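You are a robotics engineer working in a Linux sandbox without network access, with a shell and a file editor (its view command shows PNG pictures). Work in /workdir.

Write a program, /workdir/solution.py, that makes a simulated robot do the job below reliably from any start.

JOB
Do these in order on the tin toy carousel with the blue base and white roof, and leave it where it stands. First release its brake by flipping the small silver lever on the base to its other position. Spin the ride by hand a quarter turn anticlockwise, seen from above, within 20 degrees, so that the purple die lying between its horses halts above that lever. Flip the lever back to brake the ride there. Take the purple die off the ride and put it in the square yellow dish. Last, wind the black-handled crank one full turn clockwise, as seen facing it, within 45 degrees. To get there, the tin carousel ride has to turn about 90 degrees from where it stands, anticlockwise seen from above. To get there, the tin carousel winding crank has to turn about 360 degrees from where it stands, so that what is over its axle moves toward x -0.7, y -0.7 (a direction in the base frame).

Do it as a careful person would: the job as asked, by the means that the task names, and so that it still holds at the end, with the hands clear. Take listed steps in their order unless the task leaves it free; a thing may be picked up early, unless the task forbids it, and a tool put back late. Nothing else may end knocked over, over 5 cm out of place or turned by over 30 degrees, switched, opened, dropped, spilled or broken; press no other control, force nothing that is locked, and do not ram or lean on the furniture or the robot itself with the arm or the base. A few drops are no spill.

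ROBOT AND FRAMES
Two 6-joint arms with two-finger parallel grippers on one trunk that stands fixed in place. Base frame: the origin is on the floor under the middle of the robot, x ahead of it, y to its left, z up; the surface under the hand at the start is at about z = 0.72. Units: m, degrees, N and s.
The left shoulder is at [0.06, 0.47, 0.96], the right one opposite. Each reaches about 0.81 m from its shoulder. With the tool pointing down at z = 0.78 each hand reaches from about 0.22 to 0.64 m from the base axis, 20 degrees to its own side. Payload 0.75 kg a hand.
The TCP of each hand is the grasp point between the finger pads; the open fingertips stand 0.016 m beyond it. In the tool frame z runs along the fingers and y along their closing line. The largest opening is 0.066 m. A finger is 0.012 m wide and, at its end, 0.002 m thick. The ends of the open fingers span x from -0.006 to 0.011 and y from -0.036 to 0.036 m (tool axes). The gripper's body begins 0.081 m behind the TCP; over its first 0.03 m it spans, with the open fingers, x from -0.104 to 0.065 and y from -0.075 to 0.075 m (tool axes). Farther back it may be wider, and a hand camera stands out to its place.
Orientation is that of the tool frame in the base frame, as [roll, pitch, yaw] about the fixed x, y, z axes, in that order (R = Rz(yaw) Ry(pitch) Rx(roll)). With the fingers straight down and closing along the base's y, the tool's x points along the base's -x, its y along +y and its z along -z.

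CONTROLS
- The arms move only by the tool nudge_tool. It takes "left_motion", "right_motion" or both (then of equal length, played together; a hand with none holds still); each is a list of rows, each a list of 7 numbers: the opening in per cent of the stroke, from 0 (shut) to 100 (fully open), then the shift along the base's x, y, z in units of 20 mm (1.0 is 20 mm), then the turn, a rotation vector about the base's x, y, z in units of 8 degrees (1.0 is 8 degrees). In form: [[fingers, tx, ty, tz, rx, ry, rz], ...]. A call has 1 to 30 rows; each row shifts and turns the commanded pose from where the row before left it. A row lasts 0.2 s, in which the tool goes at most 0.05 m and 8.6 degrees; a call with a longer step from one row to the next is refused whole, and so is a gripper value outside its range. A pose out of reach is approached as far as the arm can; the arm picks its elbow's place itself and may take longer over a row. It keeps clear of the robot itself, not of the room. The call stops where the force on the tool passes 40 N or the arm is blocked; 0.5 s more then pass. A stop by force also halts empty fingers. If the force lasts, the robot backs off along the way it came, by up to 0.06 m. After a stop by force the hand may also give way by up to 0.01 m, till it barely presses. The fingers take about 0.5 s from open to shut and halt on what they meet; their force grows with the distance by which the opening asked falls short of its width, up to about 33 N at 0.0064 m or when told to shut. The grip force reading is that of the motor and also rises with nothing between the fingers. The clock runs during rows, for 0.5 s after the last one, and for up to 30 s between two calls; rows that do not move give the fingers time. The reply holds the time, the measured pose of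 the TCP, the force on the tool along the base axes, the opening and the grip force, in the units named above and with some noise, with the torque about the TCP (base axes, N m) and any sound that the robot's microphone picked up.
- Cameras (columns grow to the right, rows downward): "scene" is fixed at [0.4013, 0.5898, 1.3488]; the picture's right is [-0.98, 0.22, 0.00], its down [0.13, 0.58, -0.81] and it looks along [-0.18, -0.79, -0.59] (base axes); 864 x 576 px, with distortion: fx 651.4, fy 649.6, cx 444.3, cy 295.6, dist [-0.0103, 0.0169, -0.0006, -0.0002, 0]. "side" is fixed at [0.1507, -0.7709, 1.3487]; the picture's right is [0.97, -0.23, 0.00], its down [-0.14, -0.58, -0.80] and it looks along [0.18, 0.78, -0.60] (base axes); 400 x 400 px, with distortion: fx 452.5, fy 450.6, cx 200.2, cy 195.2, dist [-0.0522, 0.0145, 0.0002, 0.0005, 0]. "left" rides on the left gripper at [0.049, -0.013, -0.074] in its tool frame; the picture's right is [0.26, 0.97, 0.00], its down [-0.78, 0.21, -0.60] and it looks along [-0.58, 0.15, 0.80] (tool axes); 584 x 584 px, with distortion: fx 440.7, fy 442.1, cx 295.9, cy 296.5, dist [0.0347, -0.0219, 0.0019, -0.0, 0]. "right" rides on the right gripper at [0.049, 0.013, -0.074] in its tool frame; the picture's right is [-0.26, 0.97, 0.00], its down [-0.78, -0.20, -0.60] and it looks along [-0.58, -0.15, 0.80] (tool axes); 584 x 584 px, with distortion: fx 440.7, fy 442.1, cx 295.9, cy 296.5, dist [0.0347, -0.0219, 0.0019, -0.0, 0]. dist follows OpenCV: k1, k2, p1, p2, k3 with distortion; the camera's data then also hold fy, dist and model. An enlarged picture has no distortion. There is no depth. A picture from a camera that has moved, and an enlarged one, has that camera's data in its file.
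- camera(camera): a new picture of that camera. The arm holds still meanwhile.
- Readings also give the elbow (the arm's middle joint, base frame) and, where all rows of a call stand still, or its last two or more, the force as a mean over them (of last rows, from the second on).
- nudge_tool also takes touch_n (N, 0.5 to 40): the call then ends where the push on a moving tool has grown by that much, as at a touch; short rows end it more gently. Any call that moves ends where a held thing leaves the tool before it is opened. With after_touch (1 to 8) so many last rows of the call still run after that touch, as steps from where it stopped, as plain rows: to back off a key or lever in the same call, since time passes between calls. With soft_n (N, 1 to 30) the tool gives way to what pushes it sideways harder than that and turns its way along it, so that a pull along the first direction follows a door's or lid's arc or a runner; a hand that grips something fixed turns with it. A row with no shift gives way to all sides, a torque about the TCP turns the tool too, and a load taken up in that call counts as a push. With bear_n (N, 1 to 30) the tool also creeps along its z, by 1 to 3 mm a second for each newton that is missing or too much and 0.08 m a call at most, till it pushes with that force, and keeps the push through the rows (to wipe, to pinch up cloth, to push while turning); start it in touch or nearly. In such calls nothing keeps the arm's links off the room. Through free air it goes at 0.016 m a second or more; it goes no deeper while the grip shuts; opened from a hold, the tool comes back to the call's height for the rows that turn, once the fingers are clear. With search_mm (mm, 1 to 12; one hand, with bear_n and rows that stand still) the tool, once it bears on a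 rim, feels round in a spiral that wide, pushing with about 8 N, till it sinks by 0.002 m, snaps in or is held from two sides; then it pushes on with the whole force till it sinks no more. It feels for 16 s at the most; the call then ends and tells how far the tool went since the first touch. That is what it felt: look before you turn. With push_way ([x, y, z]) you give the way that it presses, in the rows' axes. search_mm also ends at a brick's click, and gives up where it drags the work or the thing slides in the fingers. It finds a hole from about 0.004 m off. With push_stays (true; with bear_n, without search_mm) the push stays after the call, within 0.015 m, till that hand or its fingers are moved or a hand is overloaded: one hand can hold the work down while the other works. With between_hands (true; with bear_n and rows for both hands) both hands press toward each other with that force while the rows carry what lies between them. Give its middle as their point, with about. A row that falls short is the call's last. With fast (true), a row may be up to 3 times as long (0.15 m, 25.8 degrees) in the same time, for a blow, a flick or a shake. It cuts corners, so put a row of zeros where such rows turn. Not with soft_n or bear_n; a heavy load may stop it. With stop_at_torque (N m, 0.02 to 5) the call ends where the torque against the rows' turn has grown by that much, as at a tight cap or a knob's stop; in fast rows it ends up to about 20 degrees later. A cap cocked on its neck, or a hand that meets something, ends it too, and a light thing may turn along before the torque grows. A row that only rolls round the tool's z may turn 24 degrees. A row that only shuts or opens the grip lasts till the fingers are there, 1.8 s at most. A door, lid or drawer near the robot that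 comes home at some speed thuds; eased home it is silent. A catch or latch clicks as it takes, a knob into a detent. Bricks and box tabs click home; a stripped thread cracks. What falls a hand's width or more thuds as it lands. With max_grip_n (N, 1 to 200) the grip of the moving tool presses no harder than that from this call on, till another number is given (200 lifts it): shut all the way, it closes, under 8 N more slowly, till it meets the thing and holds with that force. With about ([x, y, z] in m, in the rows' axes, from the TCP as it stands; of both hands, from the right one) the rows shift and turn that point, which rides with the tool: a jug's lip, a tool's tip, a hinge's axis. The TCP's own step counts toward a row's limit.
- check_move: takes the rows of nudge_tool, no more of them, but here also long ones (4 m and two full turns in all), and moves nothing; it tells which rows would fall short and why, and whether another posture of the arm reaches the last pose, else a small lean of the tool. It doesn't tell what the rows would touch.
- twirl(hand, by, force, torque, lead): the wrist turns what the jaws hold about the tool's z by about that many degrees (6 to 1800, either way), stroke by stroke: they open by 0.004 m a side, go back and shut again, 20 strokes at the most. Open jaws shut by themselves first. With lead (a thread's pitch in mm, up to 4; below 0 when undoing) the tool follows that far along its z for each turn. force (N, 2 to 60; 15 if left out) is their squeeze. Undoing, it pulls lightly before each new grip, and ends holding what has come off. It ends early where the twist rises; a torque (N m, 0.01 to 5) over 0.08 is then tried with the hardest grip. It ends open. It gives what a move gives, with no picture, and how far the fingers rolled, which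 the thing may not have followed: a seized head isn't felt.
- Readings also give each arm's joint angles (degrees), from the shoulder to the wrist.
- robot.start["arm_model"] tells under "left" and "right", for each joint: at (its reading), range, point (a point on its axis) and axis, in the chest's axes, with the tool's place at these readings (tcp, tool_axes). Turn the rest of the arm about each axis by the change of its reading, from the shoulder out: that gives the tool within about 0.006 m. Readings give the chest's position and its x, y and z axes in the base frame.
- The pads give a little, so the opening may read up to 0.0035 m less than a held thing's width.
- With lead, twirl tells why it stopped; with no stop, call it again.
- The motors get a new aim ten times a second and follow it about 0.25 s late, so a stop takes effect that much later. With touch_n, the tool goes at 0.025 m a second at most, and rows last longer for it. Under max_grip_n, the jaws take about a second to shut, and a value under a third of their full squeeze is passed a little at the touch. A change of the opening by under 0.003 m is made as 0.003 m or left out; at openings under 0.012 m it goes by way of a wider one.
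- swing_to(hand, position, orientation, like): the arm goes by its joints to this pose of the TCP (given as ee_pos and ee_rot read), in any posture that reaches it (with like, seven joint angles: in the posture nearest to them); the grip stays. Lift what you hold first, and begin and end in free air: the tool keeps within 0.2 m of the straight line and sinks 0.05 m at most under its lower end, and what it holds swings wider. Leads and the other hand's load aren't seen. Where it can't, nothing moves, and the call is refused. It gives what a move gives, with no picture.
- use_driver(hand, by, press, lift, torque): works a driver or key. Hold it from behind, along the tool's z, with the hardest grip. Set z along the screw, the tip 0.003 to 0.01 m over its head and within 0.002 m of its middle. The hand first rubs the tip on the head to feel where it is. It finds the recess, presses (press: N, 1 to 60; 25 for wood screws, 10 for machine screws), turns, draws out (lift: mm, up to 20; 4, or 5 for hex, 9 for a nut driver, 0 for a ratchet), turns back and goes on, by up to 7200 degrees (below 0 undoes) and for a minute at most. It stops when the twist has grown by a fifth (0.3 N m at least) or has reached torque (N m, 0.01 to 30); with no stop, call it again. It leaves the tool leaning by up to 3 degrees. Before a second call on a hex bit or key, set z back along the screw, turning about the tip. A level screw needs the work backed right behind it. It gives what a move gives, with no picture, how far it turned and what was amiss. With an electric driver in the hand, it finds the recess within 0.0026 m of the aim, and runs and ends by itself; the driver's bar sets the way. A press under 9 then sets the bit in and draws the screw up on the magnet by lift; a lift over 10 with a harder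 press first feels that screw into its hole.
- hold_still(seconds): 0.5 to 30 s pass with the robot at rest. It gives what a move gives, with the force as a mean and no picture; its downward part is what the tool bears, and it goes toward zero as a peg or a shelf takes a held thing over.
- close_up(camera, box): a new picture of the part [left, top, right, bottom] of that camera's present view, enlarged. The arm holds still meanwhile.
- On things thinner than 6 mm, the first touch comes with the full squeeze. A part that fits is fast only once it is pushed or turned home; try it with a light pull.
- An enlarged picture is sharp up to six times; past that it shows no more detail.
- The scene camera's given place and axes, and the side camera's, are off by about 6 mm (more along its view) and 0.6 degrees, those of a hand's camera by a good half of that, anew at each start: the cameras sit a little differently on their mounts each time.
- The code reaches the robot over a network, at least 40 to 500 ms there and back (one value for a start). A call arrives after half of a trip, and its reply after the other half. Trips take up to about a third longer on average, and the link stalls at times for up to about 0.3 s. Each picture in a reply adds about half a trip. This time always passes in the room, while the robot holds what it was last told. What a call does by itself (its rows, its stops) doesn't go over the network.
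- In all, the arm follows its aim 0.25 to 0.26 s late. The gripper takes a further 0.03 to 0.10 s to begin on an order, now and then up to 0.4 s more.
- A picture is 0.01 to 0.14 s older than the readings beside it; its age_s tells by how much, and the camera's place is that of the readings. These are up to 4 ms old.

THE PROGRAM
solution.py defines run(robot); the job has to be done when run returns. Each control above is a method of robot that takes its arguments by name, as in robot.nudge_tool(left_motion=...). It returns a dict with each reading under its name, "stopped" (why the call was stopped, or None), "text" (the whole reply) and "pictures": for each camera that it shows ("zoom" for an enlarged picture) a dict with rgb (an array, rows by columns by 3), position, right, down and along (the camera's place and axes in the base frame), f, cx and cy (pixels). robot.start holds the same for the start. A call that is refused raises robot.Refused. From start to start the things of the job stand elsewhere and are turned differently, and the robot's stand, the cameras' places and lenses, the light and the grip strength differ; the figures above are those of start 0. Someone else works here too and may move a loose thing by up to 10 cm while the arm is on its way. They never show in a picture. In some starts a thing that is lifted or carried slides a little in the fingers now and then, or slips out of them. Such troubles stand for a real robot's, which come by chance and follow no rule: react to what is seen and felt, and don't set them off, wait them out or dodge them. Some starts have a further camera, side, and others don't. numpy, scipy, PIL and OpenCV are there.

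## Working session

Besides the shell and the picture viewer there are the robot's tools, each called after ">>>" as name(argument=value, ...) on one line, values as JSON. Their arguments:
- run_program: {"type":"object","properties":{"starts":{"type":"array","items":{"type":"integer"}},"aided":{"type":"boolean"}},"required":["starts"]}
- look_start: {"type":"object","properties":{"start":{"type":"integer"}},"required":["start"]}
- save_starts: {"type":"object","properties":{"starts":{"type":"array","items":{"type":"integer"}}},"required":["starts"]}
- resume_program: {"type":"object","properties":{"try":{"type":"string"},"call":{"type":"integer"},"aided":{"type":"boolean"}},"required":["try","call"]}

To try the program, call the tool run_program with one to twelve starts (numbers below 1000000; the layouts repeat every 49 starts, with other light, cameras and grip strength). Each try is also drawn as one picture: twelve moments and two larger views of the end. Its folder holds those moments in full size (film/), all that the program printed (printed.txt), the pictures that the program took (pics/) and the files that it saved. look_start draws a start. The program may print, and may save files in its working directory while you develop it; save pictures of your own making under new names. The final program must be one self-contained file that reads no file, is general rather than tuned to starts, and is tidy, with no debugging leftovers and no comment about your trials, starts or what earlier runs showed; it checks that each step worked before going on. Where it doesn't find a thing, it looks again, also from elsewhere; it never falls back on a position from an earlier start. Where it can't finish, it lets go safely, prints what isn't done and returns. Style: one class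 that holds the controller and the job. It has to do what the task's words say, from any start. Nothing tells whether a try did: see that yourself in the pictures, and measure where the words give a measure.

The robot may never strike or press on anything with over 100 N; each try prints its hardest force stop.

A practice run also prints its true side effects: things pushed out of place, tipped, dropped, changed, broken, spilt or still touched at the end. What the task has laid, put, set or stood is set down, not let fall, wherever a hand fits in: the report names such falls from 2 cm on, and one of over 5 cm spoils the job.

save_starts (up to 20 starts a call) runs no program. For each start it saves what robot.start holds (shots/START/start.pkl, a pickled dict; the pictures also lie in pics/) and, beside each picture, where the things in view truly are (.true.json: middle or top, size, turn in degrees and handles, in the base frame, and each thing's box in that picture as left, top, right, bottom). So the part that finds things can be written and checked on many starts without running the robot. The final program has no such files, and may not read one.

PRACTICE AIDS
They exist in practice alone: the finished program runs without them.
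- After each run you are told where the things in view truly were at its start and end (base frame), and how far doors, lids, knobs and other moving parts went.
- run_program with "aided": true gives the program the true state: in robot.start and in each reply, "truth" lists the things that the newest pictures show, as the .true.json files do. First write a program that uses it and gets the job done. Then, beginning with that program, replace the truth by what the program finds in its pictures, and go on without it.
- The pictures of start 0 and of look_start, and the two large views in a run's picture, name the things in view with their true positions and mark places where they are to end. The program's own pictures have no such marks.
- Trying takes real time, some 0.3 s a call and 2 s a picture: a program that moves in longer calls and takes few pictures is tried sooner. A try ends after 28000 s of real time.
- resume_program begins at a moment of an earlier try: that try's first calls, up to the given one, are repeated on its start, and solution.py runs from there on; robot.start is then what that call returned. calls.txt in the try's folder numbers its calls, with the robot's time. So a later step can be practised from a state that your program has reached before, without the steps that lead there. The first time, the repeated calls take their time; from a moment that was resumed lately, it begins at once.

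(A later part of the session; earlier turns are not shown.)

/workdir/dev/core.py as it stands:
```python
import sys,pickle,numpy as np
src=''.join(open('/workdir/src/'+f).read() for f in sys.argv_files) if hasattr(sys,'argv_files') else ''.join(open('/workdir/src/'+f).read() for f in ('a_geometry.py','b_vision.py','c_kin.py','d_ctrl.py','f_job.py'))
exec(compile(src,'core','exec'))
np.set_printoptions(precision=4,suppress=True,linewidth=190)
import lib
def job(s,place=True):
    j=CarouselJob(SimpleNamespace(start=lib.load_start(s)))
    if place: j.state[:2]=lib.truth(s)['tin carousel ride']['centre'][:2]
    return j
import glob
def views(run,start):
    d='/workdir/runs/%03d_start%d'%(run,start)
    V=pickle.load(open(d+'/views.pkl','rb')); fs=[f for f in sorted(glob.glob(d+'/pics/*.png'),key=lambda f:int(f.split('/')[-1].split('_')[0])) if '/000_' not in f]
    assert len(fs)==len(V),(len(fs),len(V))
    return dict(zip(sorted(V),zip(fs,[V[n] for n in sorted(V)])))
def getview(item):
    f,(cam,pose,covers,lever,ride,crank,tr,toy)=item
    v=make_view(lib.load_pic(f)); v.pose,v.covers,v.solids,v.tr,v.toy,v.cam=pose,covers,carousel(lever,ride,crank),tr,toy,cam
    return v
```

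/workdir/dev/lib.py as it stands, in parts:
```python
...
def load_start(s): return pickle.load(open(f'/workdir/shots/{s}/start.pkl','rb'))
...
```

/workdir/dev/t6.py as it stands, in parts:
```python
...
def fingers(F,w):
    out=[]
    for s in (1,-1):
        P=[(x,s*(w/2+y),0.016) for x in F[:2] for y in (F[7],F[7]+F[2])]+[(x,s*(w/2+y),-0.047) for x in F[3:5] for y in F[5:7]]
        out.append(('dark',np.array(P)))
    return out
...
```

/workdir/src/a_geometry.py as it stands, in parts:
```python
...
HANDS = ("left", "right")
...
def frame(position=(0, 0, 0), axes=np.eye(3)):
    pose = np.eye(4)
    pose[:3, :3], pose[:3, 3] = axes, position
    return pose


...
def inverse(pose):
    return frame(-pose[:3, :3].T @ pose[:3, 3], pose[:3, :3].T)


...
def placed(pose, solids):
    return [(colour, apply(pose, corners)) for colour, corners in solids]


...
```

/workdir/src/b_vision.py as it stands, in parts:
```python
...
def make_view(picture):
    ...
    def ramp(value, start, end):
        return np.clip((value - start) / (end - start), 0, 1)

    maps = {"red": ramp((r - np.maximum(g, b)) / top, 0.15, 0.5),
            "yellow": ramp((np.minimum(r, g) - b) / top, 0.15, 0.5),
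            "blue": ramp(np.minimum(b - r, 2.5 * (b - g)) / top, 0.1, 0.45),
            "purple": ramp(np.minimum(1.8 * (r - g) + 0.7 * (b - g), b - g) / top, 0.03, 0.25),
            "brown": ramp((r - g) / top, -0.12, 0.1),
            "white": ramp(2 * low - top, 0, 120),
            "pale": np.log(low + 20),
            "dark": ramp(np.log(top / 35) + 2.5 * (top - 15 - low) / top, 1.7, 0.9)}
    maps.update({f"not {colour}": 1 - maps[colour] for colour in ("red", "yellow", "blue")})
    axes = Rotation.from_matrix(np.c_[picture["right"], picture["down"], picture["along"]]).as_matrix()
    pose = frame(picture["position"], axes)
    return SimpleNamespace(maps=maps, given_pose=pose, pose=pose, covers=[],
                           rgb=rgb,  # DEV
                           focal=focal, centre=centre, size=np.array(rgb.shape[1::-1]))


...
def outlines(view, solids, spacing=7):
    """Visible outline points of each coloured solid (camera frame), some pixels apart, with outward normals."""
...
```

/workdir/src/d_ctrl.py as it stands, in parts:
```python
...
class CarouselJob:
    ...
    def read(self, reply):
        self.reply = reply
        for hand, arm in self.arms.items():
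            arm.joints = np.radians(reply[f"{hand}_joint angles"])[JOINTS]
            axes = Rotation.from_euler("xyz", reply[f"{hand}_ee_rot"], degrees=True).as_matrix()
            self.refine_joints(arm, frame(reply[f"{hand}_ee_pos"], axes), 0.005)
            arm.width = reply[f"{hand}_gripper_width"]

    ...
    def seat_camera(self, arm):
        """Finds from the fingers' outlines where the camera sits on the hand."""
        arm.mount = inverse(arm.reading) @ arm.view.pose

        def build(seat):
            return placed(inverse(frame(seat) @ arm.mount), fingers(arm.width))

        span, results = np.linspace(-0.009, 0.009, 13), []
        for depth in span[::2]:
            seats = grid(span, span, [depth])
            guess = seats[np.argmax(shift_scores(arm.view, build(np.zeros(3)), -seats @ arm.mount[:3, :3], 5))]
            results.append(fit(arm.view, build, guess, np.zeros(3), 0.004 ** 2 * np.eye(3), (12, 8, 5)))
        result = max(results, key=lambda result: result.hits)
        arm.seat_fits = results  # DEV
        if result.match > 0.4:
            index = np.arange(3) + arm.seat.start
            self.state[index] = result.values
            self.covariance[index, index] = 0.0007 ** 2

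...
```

```bash
cd /workdir/src; sed -n 260,520p f_job.py; cat ../dev/t69.py
```

```text
            return frame(0.002 * Z) @ grasp @ frame(-back * Z)

        poses = [pose(back) for back in (level + 0.06, level + 0.03, level, 0.01, 0)] + [pose(0.006, 0.004)]
        return SimpleNamespace(opening=opening, pose=pose, poses=poses, level=level, depth=depth, slant=slant)

    def pick_plans(self, arm):
        centre, distances, plans = self.die[:3, 3], self.surroundings(arm), []
        if self.on_deck(centre):
            gap = azimuth_of(centre) - wrapped(azimuth_of(centre) - self.ride, 90)
            choices = [(heading, pitch, *grasp) for heading, pitch in grid(gap + 180 + np.arange(-39, 40, 3), (19, 23))
                       for grasp in ((0.004, 0.002), (0.005, 0.003), (0.008, 0.0035), (0.012, 0.0045))]
        else:
            choices = grid(azimuth_of(self.die[:3, 0]) + np.arange(0, 360, 15), (50, 65, 80), [0.013], [0.009])
        for heading, pitch, overlap, play in choices:
            plan = self.die_plan(heading, pitch, overlap, play)
            body, tips = self.hand_room(distances, plan.poses, plan.opening)
            risk = np.exp(-np.array([0.6 * body, tips, play - 0.001]) / 0.002).sum()
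            plan.merit = 0.15 * overlap - 0.002 * plan.slant - 0.006 * risk
            plan.name = (wrapped(heading), pitch, overlap * 1e3, play * 1e3, body * 1e3, tips * 1e3)  # DEV
            if min(body, tips) > -0.006:
                plans.append(plan)
        return plans

    def pick_die(self):
        """Takes the die with the hand that gets at it best, and returns that arm. The right one is nearer the dish."""
        for arm in self.arms.values():
            self.park(arm)
        plans, options = self.pick_plans(self.right), []
        for arm, bonus in ((self.right, 0.006), (self.left, 0)):
            plan = self.choose(arm, plans)
            if plan:
                options.append((plan.score + bonus, arm, plan))
        if not options:
            raise Unfinished("no hand gets at the die")
        _, arm, plan = max(options, key=lambda option: option[0])
        self.ready(arm)
        self.begin(arm, plan)
        self.near_die(arm, plan)
        self.grip(arm, 0)
        arm.depth, arm.way_out = plan.depth, [plan.pose(back, 0.004) for back in (plan.level, plan.level + 0.06)]
        if self.holds_die(arm):
            self.glide(arm, frame(0.004 * Z) @ self.tool(arm), corrections=1, shortfall=0.02)
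        else:
            self.grip(arm, plan.opening)
        self.back_out(arm)
        self.doubt(0.002, 1, 3)
        if not self.holds_die(arm):
            raise Unfinished("the die isn't in the fingers")
        return arm

    def near_die(self, arm, plan):
        """Leads the fingers around the die, aiming anew at each stop. The horses may halt the last stretch early."""
        planned = self.die
        arm.way_out = [plan.poses[0]]
        for stop, (back, tolerance) in enumerate(((max(plan.level, 0.04), 0.003), (0.016, 0.0015), (0, 0.002))):
            self.doubt(ride=1.5)
            view = self.look(arm, strict=stop == 0) if self.on_deck(planned[:3, 3]) else self.take_view(arm.hand)
            die = self.spot_die(view, self.die)
            gone = die is None and (stop == 0 or not self.shows_die(view, self.die))
            self.die = self.die if die is None else die
            if gone or np.linalg.norm((self.die - planned)[:3, 3]) > 0.015:
                raise Unfinished("the die isn't where it was")
            if back > 0:
                self.glide(arm, plan.pose(back), tolerance, 0.006)
                arm.way_out = [plan.pose(plan.level), plan.poses[0]]
            else:
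                self.glide(arm, plan.pose(0), tolerance, 0.004, corrections=1, shortfall=0.01)

    def carry(self, arm, points):
        """Takes the die to just above one of the points and returns the plan to set it down; None if out of reach.

        It goes low around the carousel and far from the table's front edge if it can, in case the die slips out.
        """
        start, distances, plans = self.tool(arm), self.surroundings(arm), []
        for point in points:
            for heading, pitch in grid(range(-180, 180, 20), (45, 55, 70, 85)):
                pose = pad_pose(point + (0, 0, DIE_SIDE * 0.9), heading, pitch, 0, arm.depth)
                poses = [frame(0.06 * Z) @ pose, pose]
                body = self.hand_room(distances, poses, 0.035)[0]
                if body > 0.006 and postures(arm, self.toy() @ pose):
                    merit = min(body, 0.025) + 0.1 * point[0] - 0.004 * np.linalg.norm(step_between(start, pose)[3:])
                    plans.append(SimpleNamespace(poses=poses, opening=0, merit=merit))
                    plans[-1].name = (heading, pitch, body)  # DEV
        for plan in sorted(plans, key=lambda plan: -plan.merit)[:30]:
            for berth, haste in grid((0.175, 0.2, 0.225), (2, 1)):
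                poses = around(start, plan.poses[0], berth, haste)
                if self.can_follow(arm, poses):
                    self.note('carry', *plan.name, berth * 100, haste)  # DEV
                    if not self.follow(arm, poses):
                        raise Unfinished(f"the {arm.hand} hand was stopped")
                    return plan
        plan = self.choose(arm, plans)
        if plan:
            self.begin(arm, plan)
        return plan

    def set_down(self, arm, plan):
        """Lowers the die from the plan's first pose and lets go of it."""
        arm.way_out = [plan.poses[0]]
        self.follow(arm, straight(self.tool(arm), frame(0.008 * Z) @ plan.poses[1]))
        self.follow(arm, straight(self.tool(arm), plan.poses[1], 0.004))
        self.die = frame(pad_point(self.tool(arm), arm.depth))
        self.grip(arm, min(arm.width + 0.016, 0.04))
        self.back_out(arm)

    def lay_aside(self, arm):
        """Lays the die on the table next to the carousel's front, where both hands reach it."""
        points = self.table_points(((-0.14, -0.18), (-0.17, -0.14), (-0.2, -0.09), (-0.21, 0.06)))
        plan = self.carry(arm, np.compress(self.dish_distance(points) > 0.03, points, 0))
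        if plan is None:
            raise Unfinished("there is no place to lay the die")
        self.set_down(arm, plan)

    def deliver_die(self, arm):
        """Sets the die down in the dish, or for the other hand to take if the dish is out of reach."""
        for _ in range(4):
            plan = self.carry(arm, [apply(self.dish, DISH_FLOOR * Z)])
            if plan is None:
                return self.lay_aside(arm)
            if not self.holds_die(arm):
                self.die = frame(pad_point(self.tool(arm), 0) * (1, 1, 0))
                raise Unfinished("the die has slipped out")
            if self.shows_dish(self.take_view(arm.hand), self.dish):
                return self.set_down(arm, plan)
            self.find_dish()
        raise Unfinished("the dish isn't under the hand")

    def move_die(self):
        """Tells whether the die is seen to lie in the dish."""
        for arm in self.arms.values():
            if self.holds_die(arm):
                self.deliver_die(arm)
        if self.dish is None:
            self.find_dish()
        for _ in range(3):
            self.find_die()
            if self.in_dish(self.die[:3, 3]):
                return True
            self.deliver_die(self.pick_die())
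        return False

    # ------------------------------------------------------------ the crank

    def plan_stroke(self, arm, rest):
        """A part of the turn. The handle doesn't spin on its crank, so the hand turns with it about the axle."""
        distances, plans, start, opening = self.surroundings(arm, CRANK), [], self.crank, 0.032
        for sweep, lean, pitch in grid(np.unique(np.minimum((30, 45, 60), rest)), range(-65, 16, 10), (50, 60, 70)):
            grasp = pad_pose((0.173, 0, -CRANK_THROW), 180, pitch, 0, 0.01)
            grasp[:3, :3] = turn(X, start - lean)[:3, :3] @ grasp[:3, :3]

            def pose(angle, back=0.0, grasp=grasp):
                return crank_frame(angle) @ grasp @ frame(-back * Z)

            end = start + sweep
            poses = [pose(start, 0.06), pose(start), pose((start + end) / 2), pose(end), pose(end, 0.04)]
            body, tips = self.hand_room(distances, poses, opening)
            merit = min(body, 0.015) + 2 * min(tips, 0.003) + 0.0001 * sweep
            plans.append(SimpleNamespace(pose=pose, poses=poses, opening=opening, merit=merit, end=end))
            plans[-1].name = (sweep, lean, pitch, body, tips)  # DEV
        return self.choose(arm, plans)

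    def stroke(self, arm, plan):
        """Grips the handle and leads it on. Where it lags behind, the next stroke pushes harder."""
        self.begin(arm, plan)
        arm.way_out = [plan.poses[0]]
        self.glide(arm, plan.pose(self.crank, 0.035), 0.004)
        self.look(arm, strict=False)
        self.glide(arm, plan.pose(self.crank), 0.003, 0.006)
        try:
            self.grip(arm, 0)
            if not 0.015 < arm.width < 0.025:
                raise Unfinished("the handle isn't in the fingers")
            grasp, end = inverse(crank_frame(self.crank)) @ self.tool(arm), max(plan.end, self.crank + 8)
            cranks = [crank_frame(angle) for angle in np.linspace(self.crank, end, 9)[1:]]
            done = self.follow(arm, [crank @ grasp for crank in cranks],
                               [-self.crank_push * crank[:3, 1] for crank in cranks])
            handles = (pad_point(pose, 0.01) * (0, 1, 1) for pose in (grasp, inverse(cranks[-1]) @ self.tool(arm)))
            lag = np.degrees(signed_angle(*handles, X))
            self.state[self.CRANK] = end - lag
            self.crank_push = min(20, self.crank_push + 4 * (lag > 10))
            self.note('crank', lag)  # DEV
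            if not done:
                raise Unfinished("the stroke was stopped")
        finally:
            self.doubt(0.001, 0.5, 0.3, 6)
            self.grip(arm, plan.opening)
            arm.way_out = [self.tool(arm) @ frame(-0.045 * Z)]
        self.back_out(arm)

    def wind_crank(self):
        """Tells whether the crank is seen to stand one turn on."""
        for arm in (self.right, self.left):
            self.ready(arm)
        if self.crank_goal - self.crank > 20:
            self.steady(self.right)
            for _ in range(14):
                if self.crank_goal - self.crank > 12:
                    self.stroke(self.left, self.plan_stroke(self.left, self.crank_goal - self.crank))
            self.back_out(self.right)
            self.survey(self.left)
        return abs(self.crank_goal - self.crank) <= 20

    # ------------------------------------------------------------ the job

    def inspect(self):
        """Notes how the carousel stands before anything is done."""
        self.survey(self.left)
        self.survey(self.right)
        self.table = frame(self.toy()[:3, 3])
        self.braked, self.ride_goal, self.crank_goal = self.lever, self.ride + 90, self.crank + 360
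        return True

    def run(self):
        steps = [("finding the carousel", self.inspect),
                 ("releasing the brake", lambda: self.set_lever(-self.braked)),
                 ("turning the ride", self.turn_ride),
                 ("braking the ride", lambda: self.set_lever(self.braked)),
                 ("putting the die in the dish", self.move_die),
                 ("checking the ride", self.keep_ride),
                 ("winding the crank", self.wind_crank),
                 ("checking the ride again", self.keep_ride)]
        while steps and self.setbacks < 6:
            name, step = steps[0]
            try:
                self.note('step', name)  # DEV
                if not step():
                    raise Unfinished("it hasn't come out right")
                steps, self.setbacks = steps[1:], 0
            except (Unfinished, self.robot.Refused) as problem:
                print(f"Setback in {name}: {problem}")
                self.setbacks += 1
                self.recover()
        self.finish()
        print("Not done: " + ", ".join(name for name, _ in steps) if steps else "The job is done.")

    def recover(self):
        for arm in self.arms.values():
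            self.back_out(arm)
            arm.calibrated = False
        self.doubt(0.005, 2)

    def finish(self):
        """Lays down what is still held and takes both hands clear."""
        for arm in self.arms.values():
            for action in ([self.lay_aside] if self.holds_die(arm) else []) + [self.park]:
                try:
                    action(arm)
                except (Unfinished, self.robot.Refused) as problem:
                    print(f"While clearing away: {problem}")
    def note(self, *words): pass  # DEV
from core import *
from multiprocessing import Pool
def one(s):
    j=job(s,False); out=[]
    for arm in j.arms.values():
        b=max(arm.seat_fits,key=lambda r:r.hits); o=max([r.hits for r in arm.seat_fits if np.linalg.norm(r.values-b.values)>0.002]+[0])
        v=arm.view; im=v.rgb[:,:,::-1].copy()
        for e in outlines(v,placed(inverse(frame(b.values)@arm.mount),fingers(arm.width)),3):
            for u in e.pixels.round().astype(int): cv2.circle(im,(int(u[0]),int(u[1])),1,(0,255,0),-1)
        im=cv2.resize(im,(390,390),interpolation=cv2.INTER_AREA); cv2.putText(im,'%d %s h%d o%d'%(s,arm.hand[0],b.hits,o),(2,16),0,0.6,(0,0,255),2)
        out.append((b.hits-o,b.hits,b.match,s,arm.hand,b.values*1e3,im))
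    return out
with Pool(2) as p: A=sum(p.map(one,list(range(49))+list(range(500,560))),[])
V=np.array([a[5] for a in A]); print(V.mean(0),V.std(0),V.min(0),V.max(0))
w=sorted(A,key=lambda a:a[0])[:6]; w+=[a for a in sorted(A,key=lambda a:a[1]) if not any(a is b for b in w)][:5]+[a for a in A if a[3]==27 and a[4]=='right']
for a in w: print(a[:6])
cv2.imwrite('o.png',np.vstack([np.hstack([a[6] for a in w[i:i+4]]) for i in (0,4,8)]))
```

```bash
cd /workdir/dev; cat core.py | head -60; cat > t70.py <<'E'
from core import *
ims=[]
for s,h in ((510,'left'),(510,'right'),(41,'left')):
    j=job(s,False); arm=j.arms[h]; v=arm.view
    im=v.rgb[:,:,::-1].copy(); d=cv2.cvtColor(np.uint8(255*v.maps['dark']),cv2.COLOR_GRAY2BGR)
    b=max(arm.seat_fits,key=lambda r:r.hits)
    print(s,h,[(r.hits,round(r.match,2),(r.values*1e3).round(1).tolist()) for r in arm.seat_fits])
    for e in outlines(v,placed(inverse(frame(b.values)@arm.mount),fingers(arm.width)),3):
        for u in e.pixels.round().astype(int): cv2.circle(d,(int(u[0]),int(u[1])),1,(0,255,0),-1)
    ims.append(np.vstack([im,d]))
cv2.imwrite('o.png',np.hstack(ims))
E
OMP_NUM_THREADS=1 python t70.py
```

```text
import sys,pickle,numpy as np
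src=''.join(open('/workdir/src/'+f).read() for f in sys.argv_files) if hasattr(sys,'argv_files') else ''.join(open('/workdir/src/'+f).read() for f in ('a_geometry.py','b_vision.py','c_kin.py','d_ctrl.py','f_job.py'))
exec(compile(src,'core','exec'))
np.set_printoptions(precision=4,suppress=True,linewidth=190)
import lib
def job(s,place=True):
    j=CarouselJob(SimpleNamespace(start=lib.load_start(s)))
    if place: j.state[:2]=lib.truth(s)['tin carousel ride']['centre'][:2]
    return j
import glob
def views(run,start):
    d='/workdir/runs/%03d_start%d'%(run,start)
    V=pickle.load(open(d+'/views.pkl','rb')); fs=[f for f in sorted(glob.glob(d+'/pics/*.png'),key=lambda f:int(f.split('/')[-1].split('_')[0])) if '/000_' not in f]
    assert len(fs)==len(V),(len(fs),len(V))
    return dict(zip(sorted(V),zip(fs,[V[n] for n in sorted(V)])))
def getview(item):
    f,(cam,pose,covers,lever,ride,crank,tr,toy)=item
    v=make_view(lib.load_pic(f)); v.pose,v.covers,v.solids,v.tr,v.toy,v.cam=pose,covers,carousel(lever,ride,crank),tr,toy,cam
    return v
510 left [(np.float64(42.0), np.float64(0.43), [-2.7, -1.1, 0.1]), (np.float64(39.0), np.float64(0.41), [5.4, 1.7, 1.9]), (np.float64(42.0), np.float64(0.43), [-2.7, -1.1, 0.1]), (np.float64(39.0), np.float64(0.41), [5.4, 1.7, 1.9]), (np.float64(39.0), np.float64(0.41), [5.4, 1.7, 1.9]), (np.float64(39.0), np.float64(0.41), [5.4, 1.7, 1.9]), (np.float64(39.0), np.float64(0.42), [5.4, 1.7, 1.9])]
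510 right [(np.float64(87.0), np.float64(0.96), [-5.8, -3.7, 1.1]), (np.float64(89.0), np.float64(0.97), [-5.8, -3.7, 1.1]), (np.float64(87.0), np.float64(0.97), [-5.8, -3.7, 1.1]), (np.float64(87.0), np.float64(0.97), [-5.8, -3.7, 1.1]), (np.float64(87.0), np.float64(0.97), [-5.8, -3.7, 1.1]), (np.float64(87.0), np.float64(0.97), [-5.8, -3.7, 1.1]), (np.float64(87.0), np.float64(0.97), [-5.8, -3.7, 1.1])]
41 left [(np.float64(80.0), np.float64(0.86), [-2.7, 0.6, 3.2]), (np.float64(80.0), np.float64(0.87), [-2.7, 0.6, 3.2]), (np.float64(80.0), np.float64(0.88), [-2.7, 0.6, 3.1]), (np.float64(79.0), np.float64(0.87), [-2.7, 0.6, 3.1]), (np.float64(79.0), np.float64(0.87), [-2.7, 0.6, 3.1]), (np.float64(79.0), np.float64(0.87), [-2.7, 0.6, 3.1]), (np.float64(79.0), np.float64(0.86), [-2.7, 0.6, 3.2])]
```

View /workdir/dev/o.png

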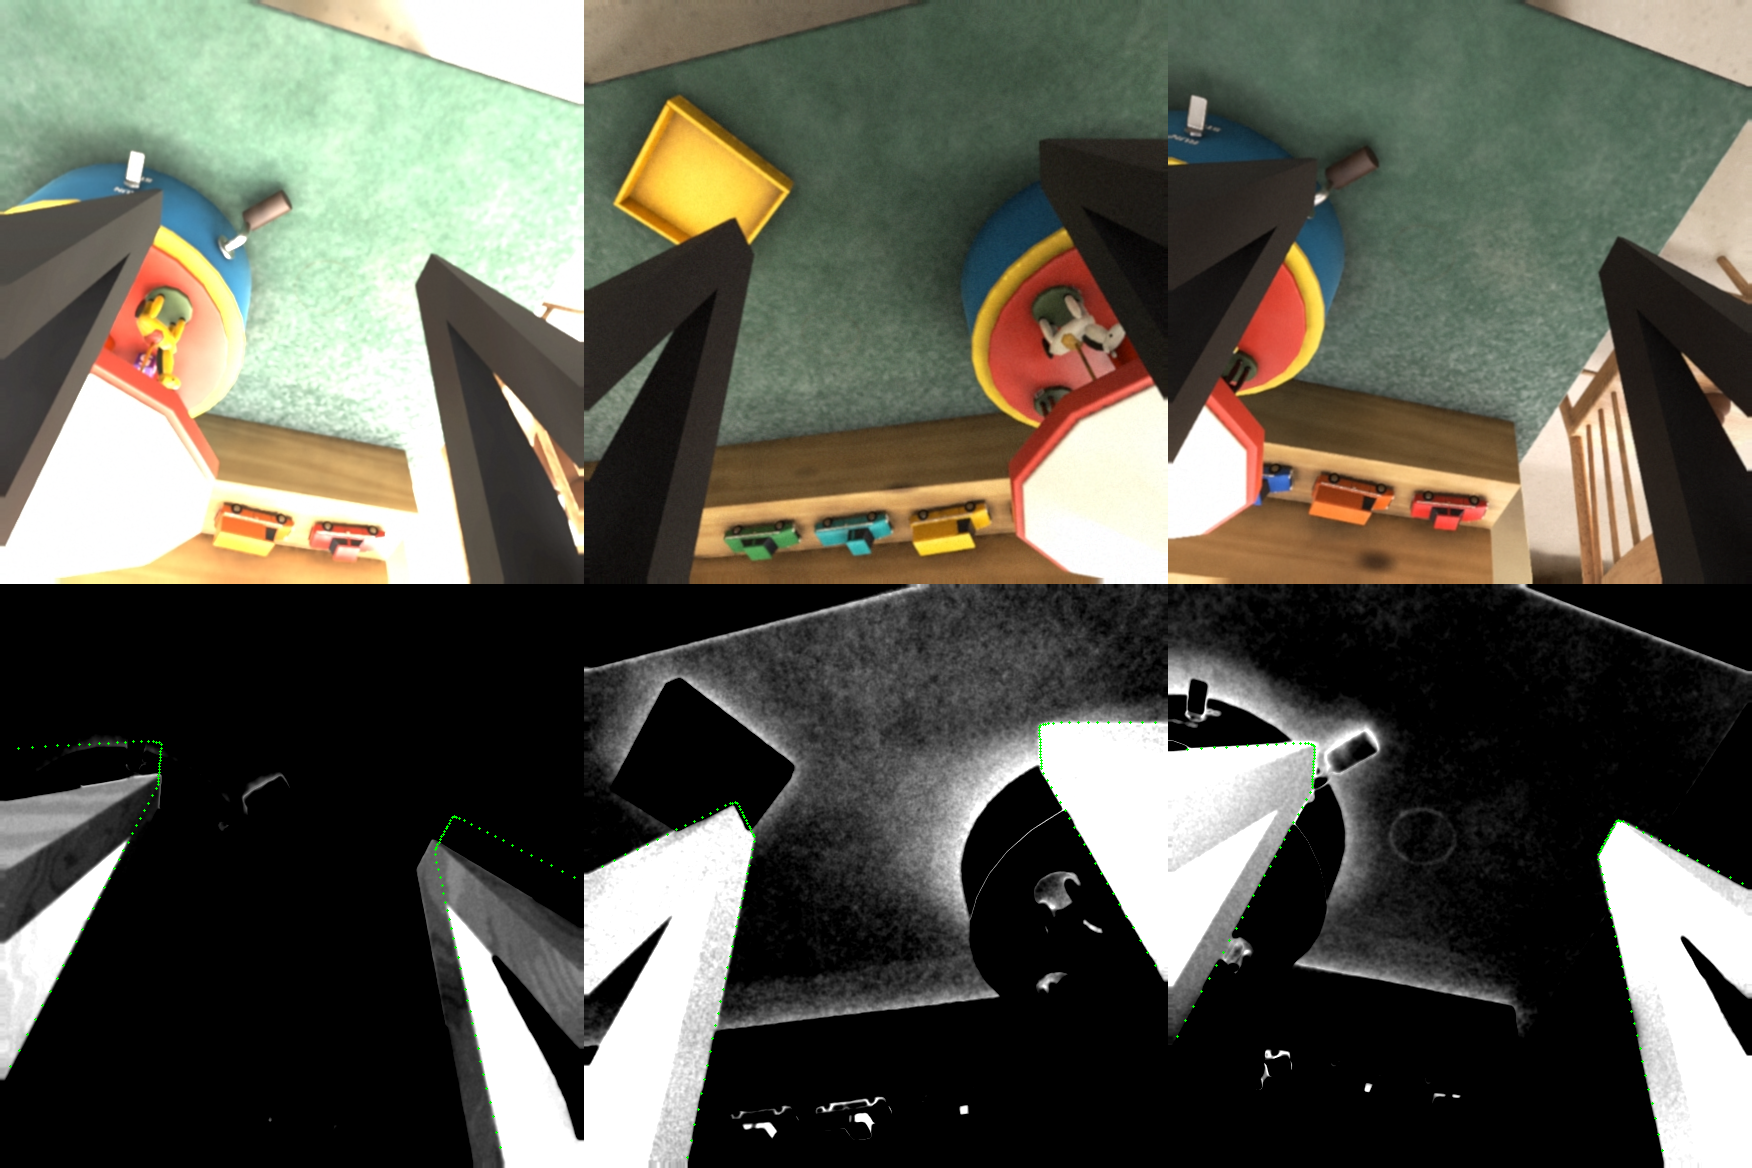

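```bash
cd /workdir/dev; cat > t71.py <<'E'
from core import *
import lib
M=[]
for s in list(range(49))+list(range(500,560)):
    st=lib.load_start(s)
    for h in HANDS:
        rgb=st['pictures'][h]['rgb']; top=rgb.max(2)+15.
        M.append((np.median(top),np.quantile(top,0.15),np.quantile(top,0.25),s,h))
M.sort()
A=np.array([m[:3] for m in M])
print(np.quantile(A,[0,.05,.25,.5,.75,.95,1],axis=0)); print(M[:4],M[-8:])
print(np.quantile(A[:,0]/A[:,1],[0,.05,.25,.5,.75,.95,1]))
E
OMP_NUM_THREADS=1 python t71.py
```

```text
[[ 76.    36.    61.  ]
 [ 85.85  39.    65.85]
 [ 94.25  44.    72.  ]
 [100.5   48.    77.  ]
 [112.    54.    85.  ]
 [124.15  64.    98.  ]
 [253.   113.   174.  ]]
[(np.float64(76.0), np.float64(39.0), np.float64(61.0), 528, 'right'), (np.float64(79.0), np.float64(49.0), np.float64(62.0), 540, 'right'), (np.float64(80.0), np.float64(40.0), np.float64(61.0), 509, 'right'), (np.float64(82.0), np.float64(37.0), np.float64(63.0), 18, 'left')] [(np.float64(128.0), np.float64(57.0), np.float64(95.0), 537, 'left'), (np.float64(128.0), np.float64(63.0), np.float64(100.0), 11, 'right'), (np.float64(132.0), np.float64(67.0), np.float64(104.0), 514, 'right'), (np.float64(139.0), np.float64(70.0), np.float64(104.0), 511, 'left'), (np.float64(148.0), np.float64(71.0), np.float64(112.0), 27, 'right'), (np.float64(150.0), np.float64(88.0), np.float64(121.0), 511, 'right'), (np.float64(158.0), np.float64(64.0), np.float64(115.0), 6, 'left'), (np.float64(253.0), np.float64(113.0), np.float64(174.0), 510, 'left')]
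[1.597  1.7836 1.9893 2.1319 2.2596 2.4222 2.6829]
```

```bash
cd /workdir/src; python - <<'E'
s=open('b_vision.py').read()
old='''ramp(np.log(top / 35) + 2.5 * (top - 15 - low) / top, 1.7, 0.9)}'''
new='''ramp(np.log(top / np.quantile(top, 0.25)) + 2.5 * (top - 15 - low) / top, 0.9, 0.1)}'''
assert old in s
open('b_vision.py','w').write(s.replace(old,new))
E
cd ../dev; time OMP_NUM_THREADS=1 python t69.py
```

```text
[-0.3549 -0.1532 -0.2003] [2.7791 2.4176 3.304 ] [-10.0538  -6.4009  -7.0853] [9.6025 6.2912 9.9684]
(np.float64(15.0), np.float64(96.0), np.float64(0.8888888888888888), 26, 'left', array([ 4.8804, -5.7526, -4.3639]))
(np.float64(15.0), np.float64(88.0), np.float64(0.9361702127659575), 550, 'left', array([-1.7059,  0.6964,  0.5763]))
(np.float64(20.0), np.float64(72.0), np.float64(0.8674698795180723), 34, 'left', array([-4.5443,  6.2912,  5.7063]))
(np.float64(20.0), np.float64(71.0), np.float64(0.8255813953488372), 543, 'right', array([-4.0107, -1.7795,  7.6176]))
(np.float64(22.0), np.float64(85.0), np.float64(1.0), 7, 'right', array([-4.7265, -6.4009,  3.3807]))
(np.float64(23.0), np.float64(69.0), np.float64(0.8518518518518519), 528, 'right', array([-2.8172, -2.0069,  9.9684]))
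(np.float64(71.0), np.float64(71.0), np.float64(0.7888888888888889), 20, 'right', array([-2.7465, -3.5357,  2.6023]))
(np.float64(74.0), np.float64(74.0), np.float64(0.8131868131868132), 29, 'right', array([-1.7851, -1.2617,  3.4   ]))
(np.float64(74.0), np.float64(74.0), np.float64(0.8505747126436781), 535, 'left', array([2.0105, 3.6948, 4.0786]))
(np.float64(28.0), np.float64(76.0), np.float64(0.9047619047619048), 521, 'right', array([ 2.0052, -3.1835,  6.2231]))
(np.float64(77.0), np.float64(77.0), np.float64(0.8191489361702128), 26, 'right', array([-3.4068, -0.0877,  1.2248]))
(np.float64(90.0), np.float64(90.0), np.float64(0.9278350515463918), 27, 'right', array([-2.3871,  1.5132,  0.0195]))
real	0m19.503s
user	0m32.963s
sys	0m3.287s
```

View /workdir/dev/o.png

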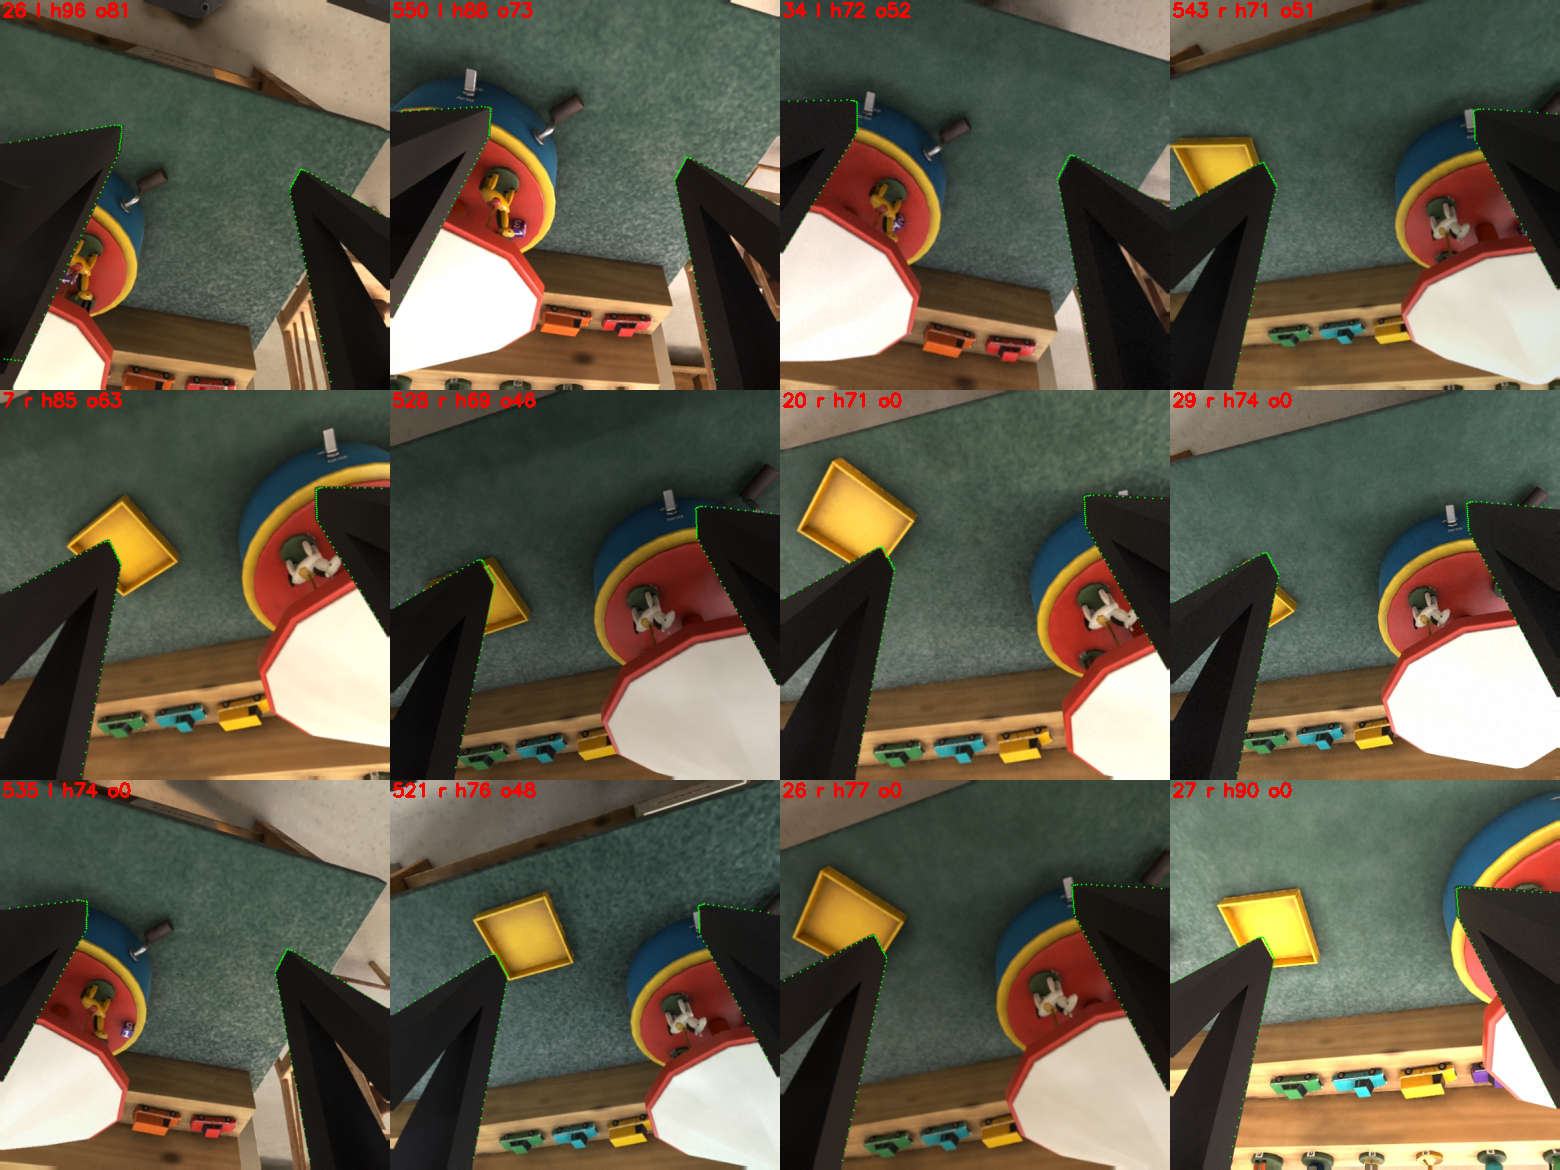

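```bash
cd /workdir; sed -i 's/if result.match > 0.4:/if result.match > 0.6:/' src/d_ctrl.py; ls runs | tail -20; cat runs/041_start48/printed.txt; ls runs/041_start48; cat runs/041_start48/report.txt 2>/dev/null | head -40; cat src/x_debug.py; cat src/mk.sh src/e0.py; cat dev/tr.sh
```

```text
039_start275
039_start277
040_start1003
040_start2017
040_start31415
040_start330
041_start39
041_start40
041_start41
041_start42
041_start43
041_start44
041_start45
041_start46
041_start47
041_start48
042_start39
042_start40
042_start41
042_start47
Setback in putting the die in the dish: the die isn't to be seen
The job is done.
calls.txt
film
film.png
pics
printed.txt
solution.py

# ================================================================ debug
import pickle,time,traceback
np.set_printoptions(precision=4,suppress=True,linewidth=170)
RESUME=None
LOG=open('trace.txt','w')
def say(*a): print(*a,file=LOG,flush=True)
def draw(view,solids,im=None):
    if im is None: im=view.rgb[:,:,::-1].copy()
    sol=placed(inverse(view.pose),[(c or 'x',v) for c,v in solids])
    for e in outlines(view,sol,3):
        for u in e.pixels.round().astype(int): im[u[1],u[0]]=(0,255,0) if e.colour!='x' else (255,255,0)
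    return im
class Spy:
    def __init__(s,robot):
        s.r=robot; s.start=robot.start if RESUME is None else pickle.load(open('/workdir/shots/%d/start.pkl'%RESUME,'rb')); s.Refused=robot.Refused; s.tr={}; s.n=0; s.log=[]; s.keep(robot.start)
    def keep(s,r):
        for t in r.get('truth',[]): s.tr[t['name']]=t
    def __getattr__(s,k):
        def call(**kw):
            try: r=getattr(s.r,k)(**kw)
            except s.Refused as e: say('   REFUSED',k,str(e)[:300]); raise
            s.n+=1; s.keep(r)
            s.log.append((k,kw,{a:b for a,b in r.items() if a!='pictures'}))
            if r.get('stopped'): say('   STOPPED',s.n,r['stopped'][:110])
            if r.get('heard'): say('   HEARD',s.n,r['heard'])
            return r
        return call
    def truth(s):
        try: return '| T lev %.0f ride %.1f crank %.0f c %s y %.0f'%(s.tr['tin carousel brake lever']['now'],s.tr['tin carousel ride']['now'],s.tr['tin carousel winding crank']['now'],s.tr['tin carousel ride']['centre'][:2],s.tr['tin carousel']['yaw']+135)
        except KeyError: return ''
class Dev(CarouselJob):
    def __init__(s,robot):
        s.views={}; s.last_view=None
        super().__init__(Spy(robot))
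    def take_view(s,camera):
        v=super().take_view(camera); s.last_view=v; v.n=s.robot.n; s.views[v.n]=(camera,v.pose,v.covers,s.lever,s.ride,s.crank,dict(s.robot.tr),s.toy()); s.snap(v); return v
    def look(s,arm,**k):
        before=s.tool(arm)
        try: return super().look(arm,**k)
        finally:
            w=s.last_view; d=step_between(before,s.tool(arm)); s.views[w.n]=(arm.hand,w.pose,w.covers,s.lever,s.ride,s.crank,dict(s.robot.tr),s.toy())
            say(' look',s.robot.n,arm.hand[0],'m %.2f h %d'%(w.result.match,w.result.hits),'jump',(d[:3]*1e3).round(1),'%.1f'%np.degrees(np.linalg.norm(d[3:])),'ride %.1f crank %.0f yaw %.1f'%(s.ride,s.crank,s.state[3]),s.robot.truth())
            s.snap(w)
    def read_lever(s,v):
        try: super().read_lever(v)
        finally: say('  parts lever',s.lever,np.round(getattr(v,'lever_scores',0),2),'ride %.2f/%.2f'%(v.ride_scores.max(),np.median(v.ride_scores)),np.round(v.quarter_scores,1))
    def read_crank(s,v):
        try: super().read_crank(v)
        finally: say('  parts Crank %.2f/%.2f'%(v.crank_scores.max(),np.median(v.crank_scores)),'ride %.2f/%.2f'%(v.ride_scores.max(),np.median(v.ride_scores)),np.round(v.quarter_scores,1))
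    def spot_die(s,v,near=None):
        d=super().spot_die(v,near); t=s.robot.tr.get('game die')
        if d is None: say('  die none',v.n)
        else:
            say('  die',v.n,(d[:3,3]*1e3).round(1),'yaw %.0f sc %.2f'%(azimuth_of(d[:3,0])%90,v.score),'' if t is None else 'T %s yaw %.0f'%((apply(inverse(s.truetoy()),t['centre'])*1e3).round(0),(t['yaw']-s.state[3])%90)); s.snap(v,placed(d,DIE))
        return d
    def spot_dish(s,v):
        d=super().spot_dish(v); t=s.robot.tr.get('finished badge dish')
        if d is None: say('  dish none',v.n)
        else: say('  dish',v.n,(d[:3,3]*1e3).round(1),'' if t is None else 'T %s'%(apply(inverse(s.truetoy()),t['centre'])*1e3).round(0)); s.snap(v,placed(d,DISH))
        return d
    def close_up(s,view,*a):
        v=super().close_up(view,*a); s.last_view=v; v.n=s.robot.n; s.views[v.n]=(view.camera,v.pose,v.covers,s.lever,s.ride,s.crank,dict(s.robot.tr),s.toy()); s.snap(v); return v
    def truetoy(s):
        try: return frame((*s.robot.tr['tin carousel ride']['centre'][:2],TABLE_Z))@turn(Z,s.robot.tr['tin carousel']['yaw']+135)
        except KeyError: return s.toy()
    def shows_dish(s,v,d):
        r=super().shows_dish(v,d); say('  overlap',v.n,r,'%d/%d'%v.overlap); s.snap(v,placed(d,DISH)); return r
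    def choose(s,arm,plans):
        t=time.process_time(); p=super().choose(arm,plans)
        say('  plan',arm.hand[0],len(plans),'%.1fs'%(time.process_time()-t),None if p is None else '%s merit %.1f score %.1f q %s'%(np.array(getattr(p,'name',())),p.merit*1e3,p.score*1e3,np.degrees(p.joints).round()))
        return p
    def glide(s,arm,pose,*a,**k):
        n=s.robot.n
        try: super().glide(arm,pose,*a,**k)
        finally: say('  glide',n,s.robot.n,arm.hand[0],'err',(step_between(pose,s.tool(arm))[:3]*1e3).round(1),s.forces(arm),s.robot.truth())
    def follow(s,arm,poses,pushes=None):
        r=super().follow(arm,poses,pushes)
        if pushes is not None: say('  push',s.robot.n,arm.hand[0],'%.0f'%np.linalg.norm(pushes[-1]),'err',(step_between(poses[-1],s.tool(arm))[:3]*1e3).round(0),s.forces(arm),s.robot.truth())
        return r
    def grip(s,arm,*a,**k):
        super().grip(arm,*a,**k); say('  grip',s.robot.n,arm.hand[0],s.forces(arm))
    def forces(s,arm): return 'F %s w %.1f g %.0f'%(np.round(s.reply[arm.hand+'_force']),arm.width*1e3,s.reply[arm.hand+'_grip_force'])
    def note(s,*w):
        if w[0]=='step': say('STEP',s.robot.n,w[1])
        else: say('     ',w[0],'%.0f'%s.crank,np.round(w[1:],1),'hold',np.round(s.reply['right_force']))
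    def recover(s):
        say('SETBACK',s.robot.n,traceback.format_exc().strip().split('\n')[-1]); super().recover()
        if s.robot.n>420: s.setbacks=9
    def snap(s,w,extra=()):
        w.extra=getattr(w,'extra',[])+list(extra)
        im=draw(w,s.solids()+w.extra)
        cv2.putText(im,'%d'%w.n,(5,25),0,0.8,(0,255,255),2); cv2.imwrite('v%03d.jpg'%w.n,im)
def resume(j):
    j.read(j.robot.r.start)
    for a in j.arms.values(): a.command=a.joints; a.opening=a.width
    j.robot.camera(camera='scene'); j.robot.camera(camera='side')
    t=j.robot.tr; j.state[:2]=t['tin carousel ride']['centre'][:2]; j.state[j.RIDE]=t['tin carousel ride']['now']; j.doubt(0.003,1); j.located=True
    j.braked,j.ride_goal,j.crank_goal=-25,90,360; j.table=frame(j.toy()[:3,3])
def run(robot):
    j=Dev(robot)
    try: exp(j)
    finally: pickle.dump(j.robot.log,open('log.pkl','wb')); pickle.dump(j.views,open('views.pkl','wb')); print('cpu %.0f'%time.process_time())
#!/bin/bash
cd /workdir/src; cat a_geometry.py b_vision.py c_kin.py d_ctrl.py f_job.py x_debug.py $1 > ../solution.py; python -m py_compile ../solution.py
def exp(j): j.run()
#!/bin/bash
# tr.sh RUN START [from-step] [to-step]
f=$(printf "/workdir/runs/%03d_start%s/trace.txt" $1 $2)
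if [ -n "$3" ]; then sed -n "/STEP.*$3/,/STEP.*${4:-zzzz}/p" $f; else cat $f; fi | sed -E 's/ +/ /g; s/\. / /g; s/\.\]/]/g; s/\[ /[/g; s/-0 /0 /g' | cut -c1-150
```

View /workdir/runs/041_start48/film.png

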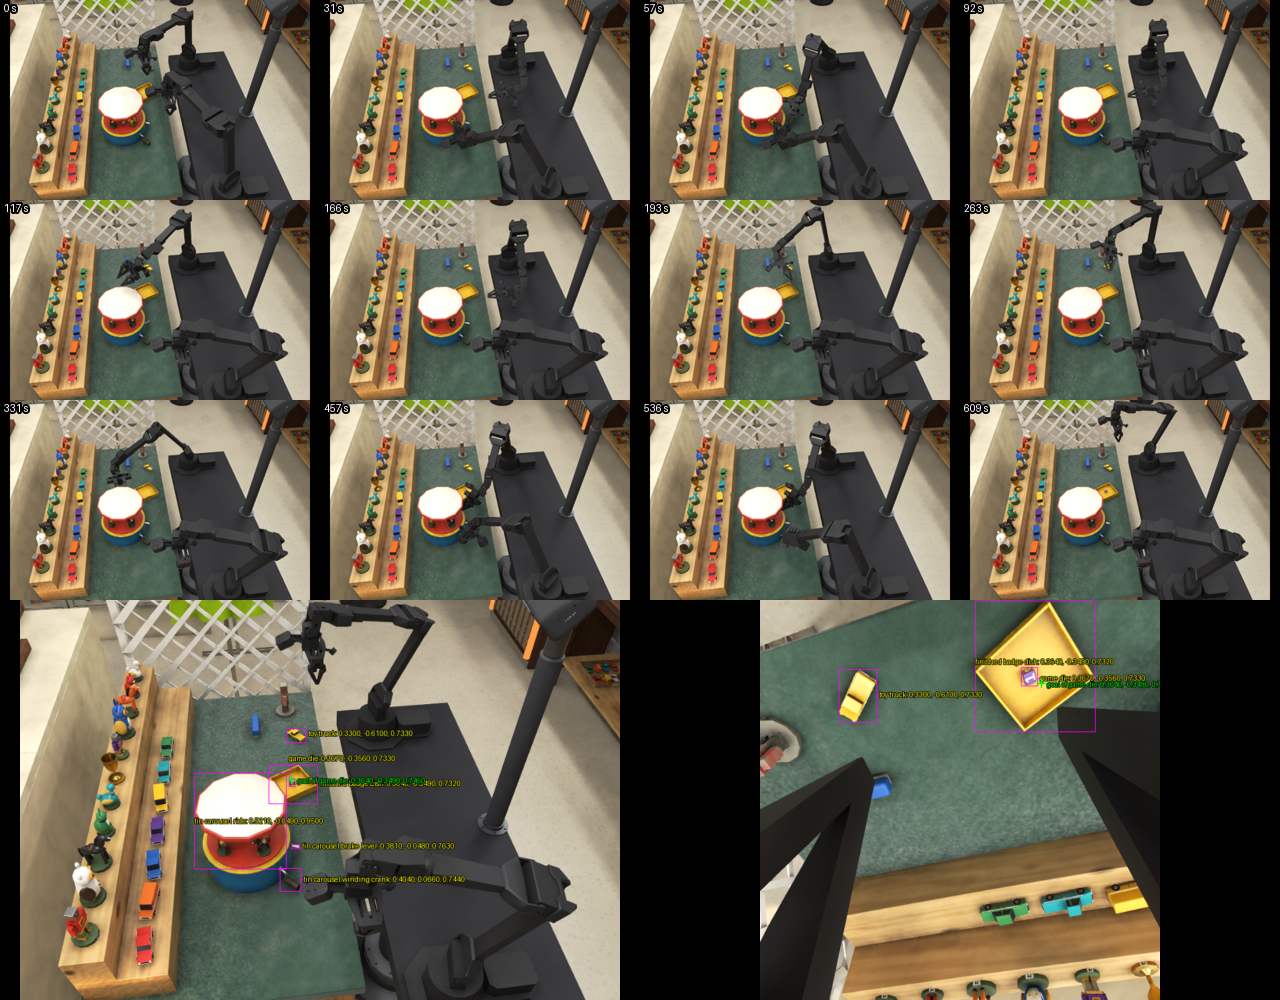

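```bash
cd /workdir; ls runs/041_start48/pics | grep png | tr '\n' ' '; wc -l runs/041_start48/calls.txt
```

```text
000_left.png 000_right.png 000_scene.png 000_side.png 003_scene.png 007_left.png 008_left.png 014_right.png 015_right.png 021_left.png 024_left.png 037_right.png 039_right.png 064_right.png 065_right.png 088_right.png 089_right.png 096_right.png 099_right.png 115_right.png 116_right.png 117_side.png 118_scene.png 121_right.png 125_right.png 126_right.png 127_scene.png 128_side.png 132_right.png 135_right.png 137_right.png 140_right.png 143_right.png 148_left.png 153_left.png 154_left.png 160_right.png 161_right.png 162_scene.png 163_side.png 167_right.png 169_right.png 172_right.png 175_right.png 177_right.png 184_left.png 191_left.png 192_left.png 193_zoom.png 201_right.png 206_right.png 212_right.png 221_right.png 228_right.png 229_zoom.png 234_right.png 235_right.png 242_right.png 245_right.png 256_left.png 266_left.png 276_left.png 286_left.png 298_left.png 308_left.png 319_left.png 329_left.png 338_left.png 354_left.png 355_left.png 362_right.png 363_right.png 318 runs/041_start48/calls.txt
```

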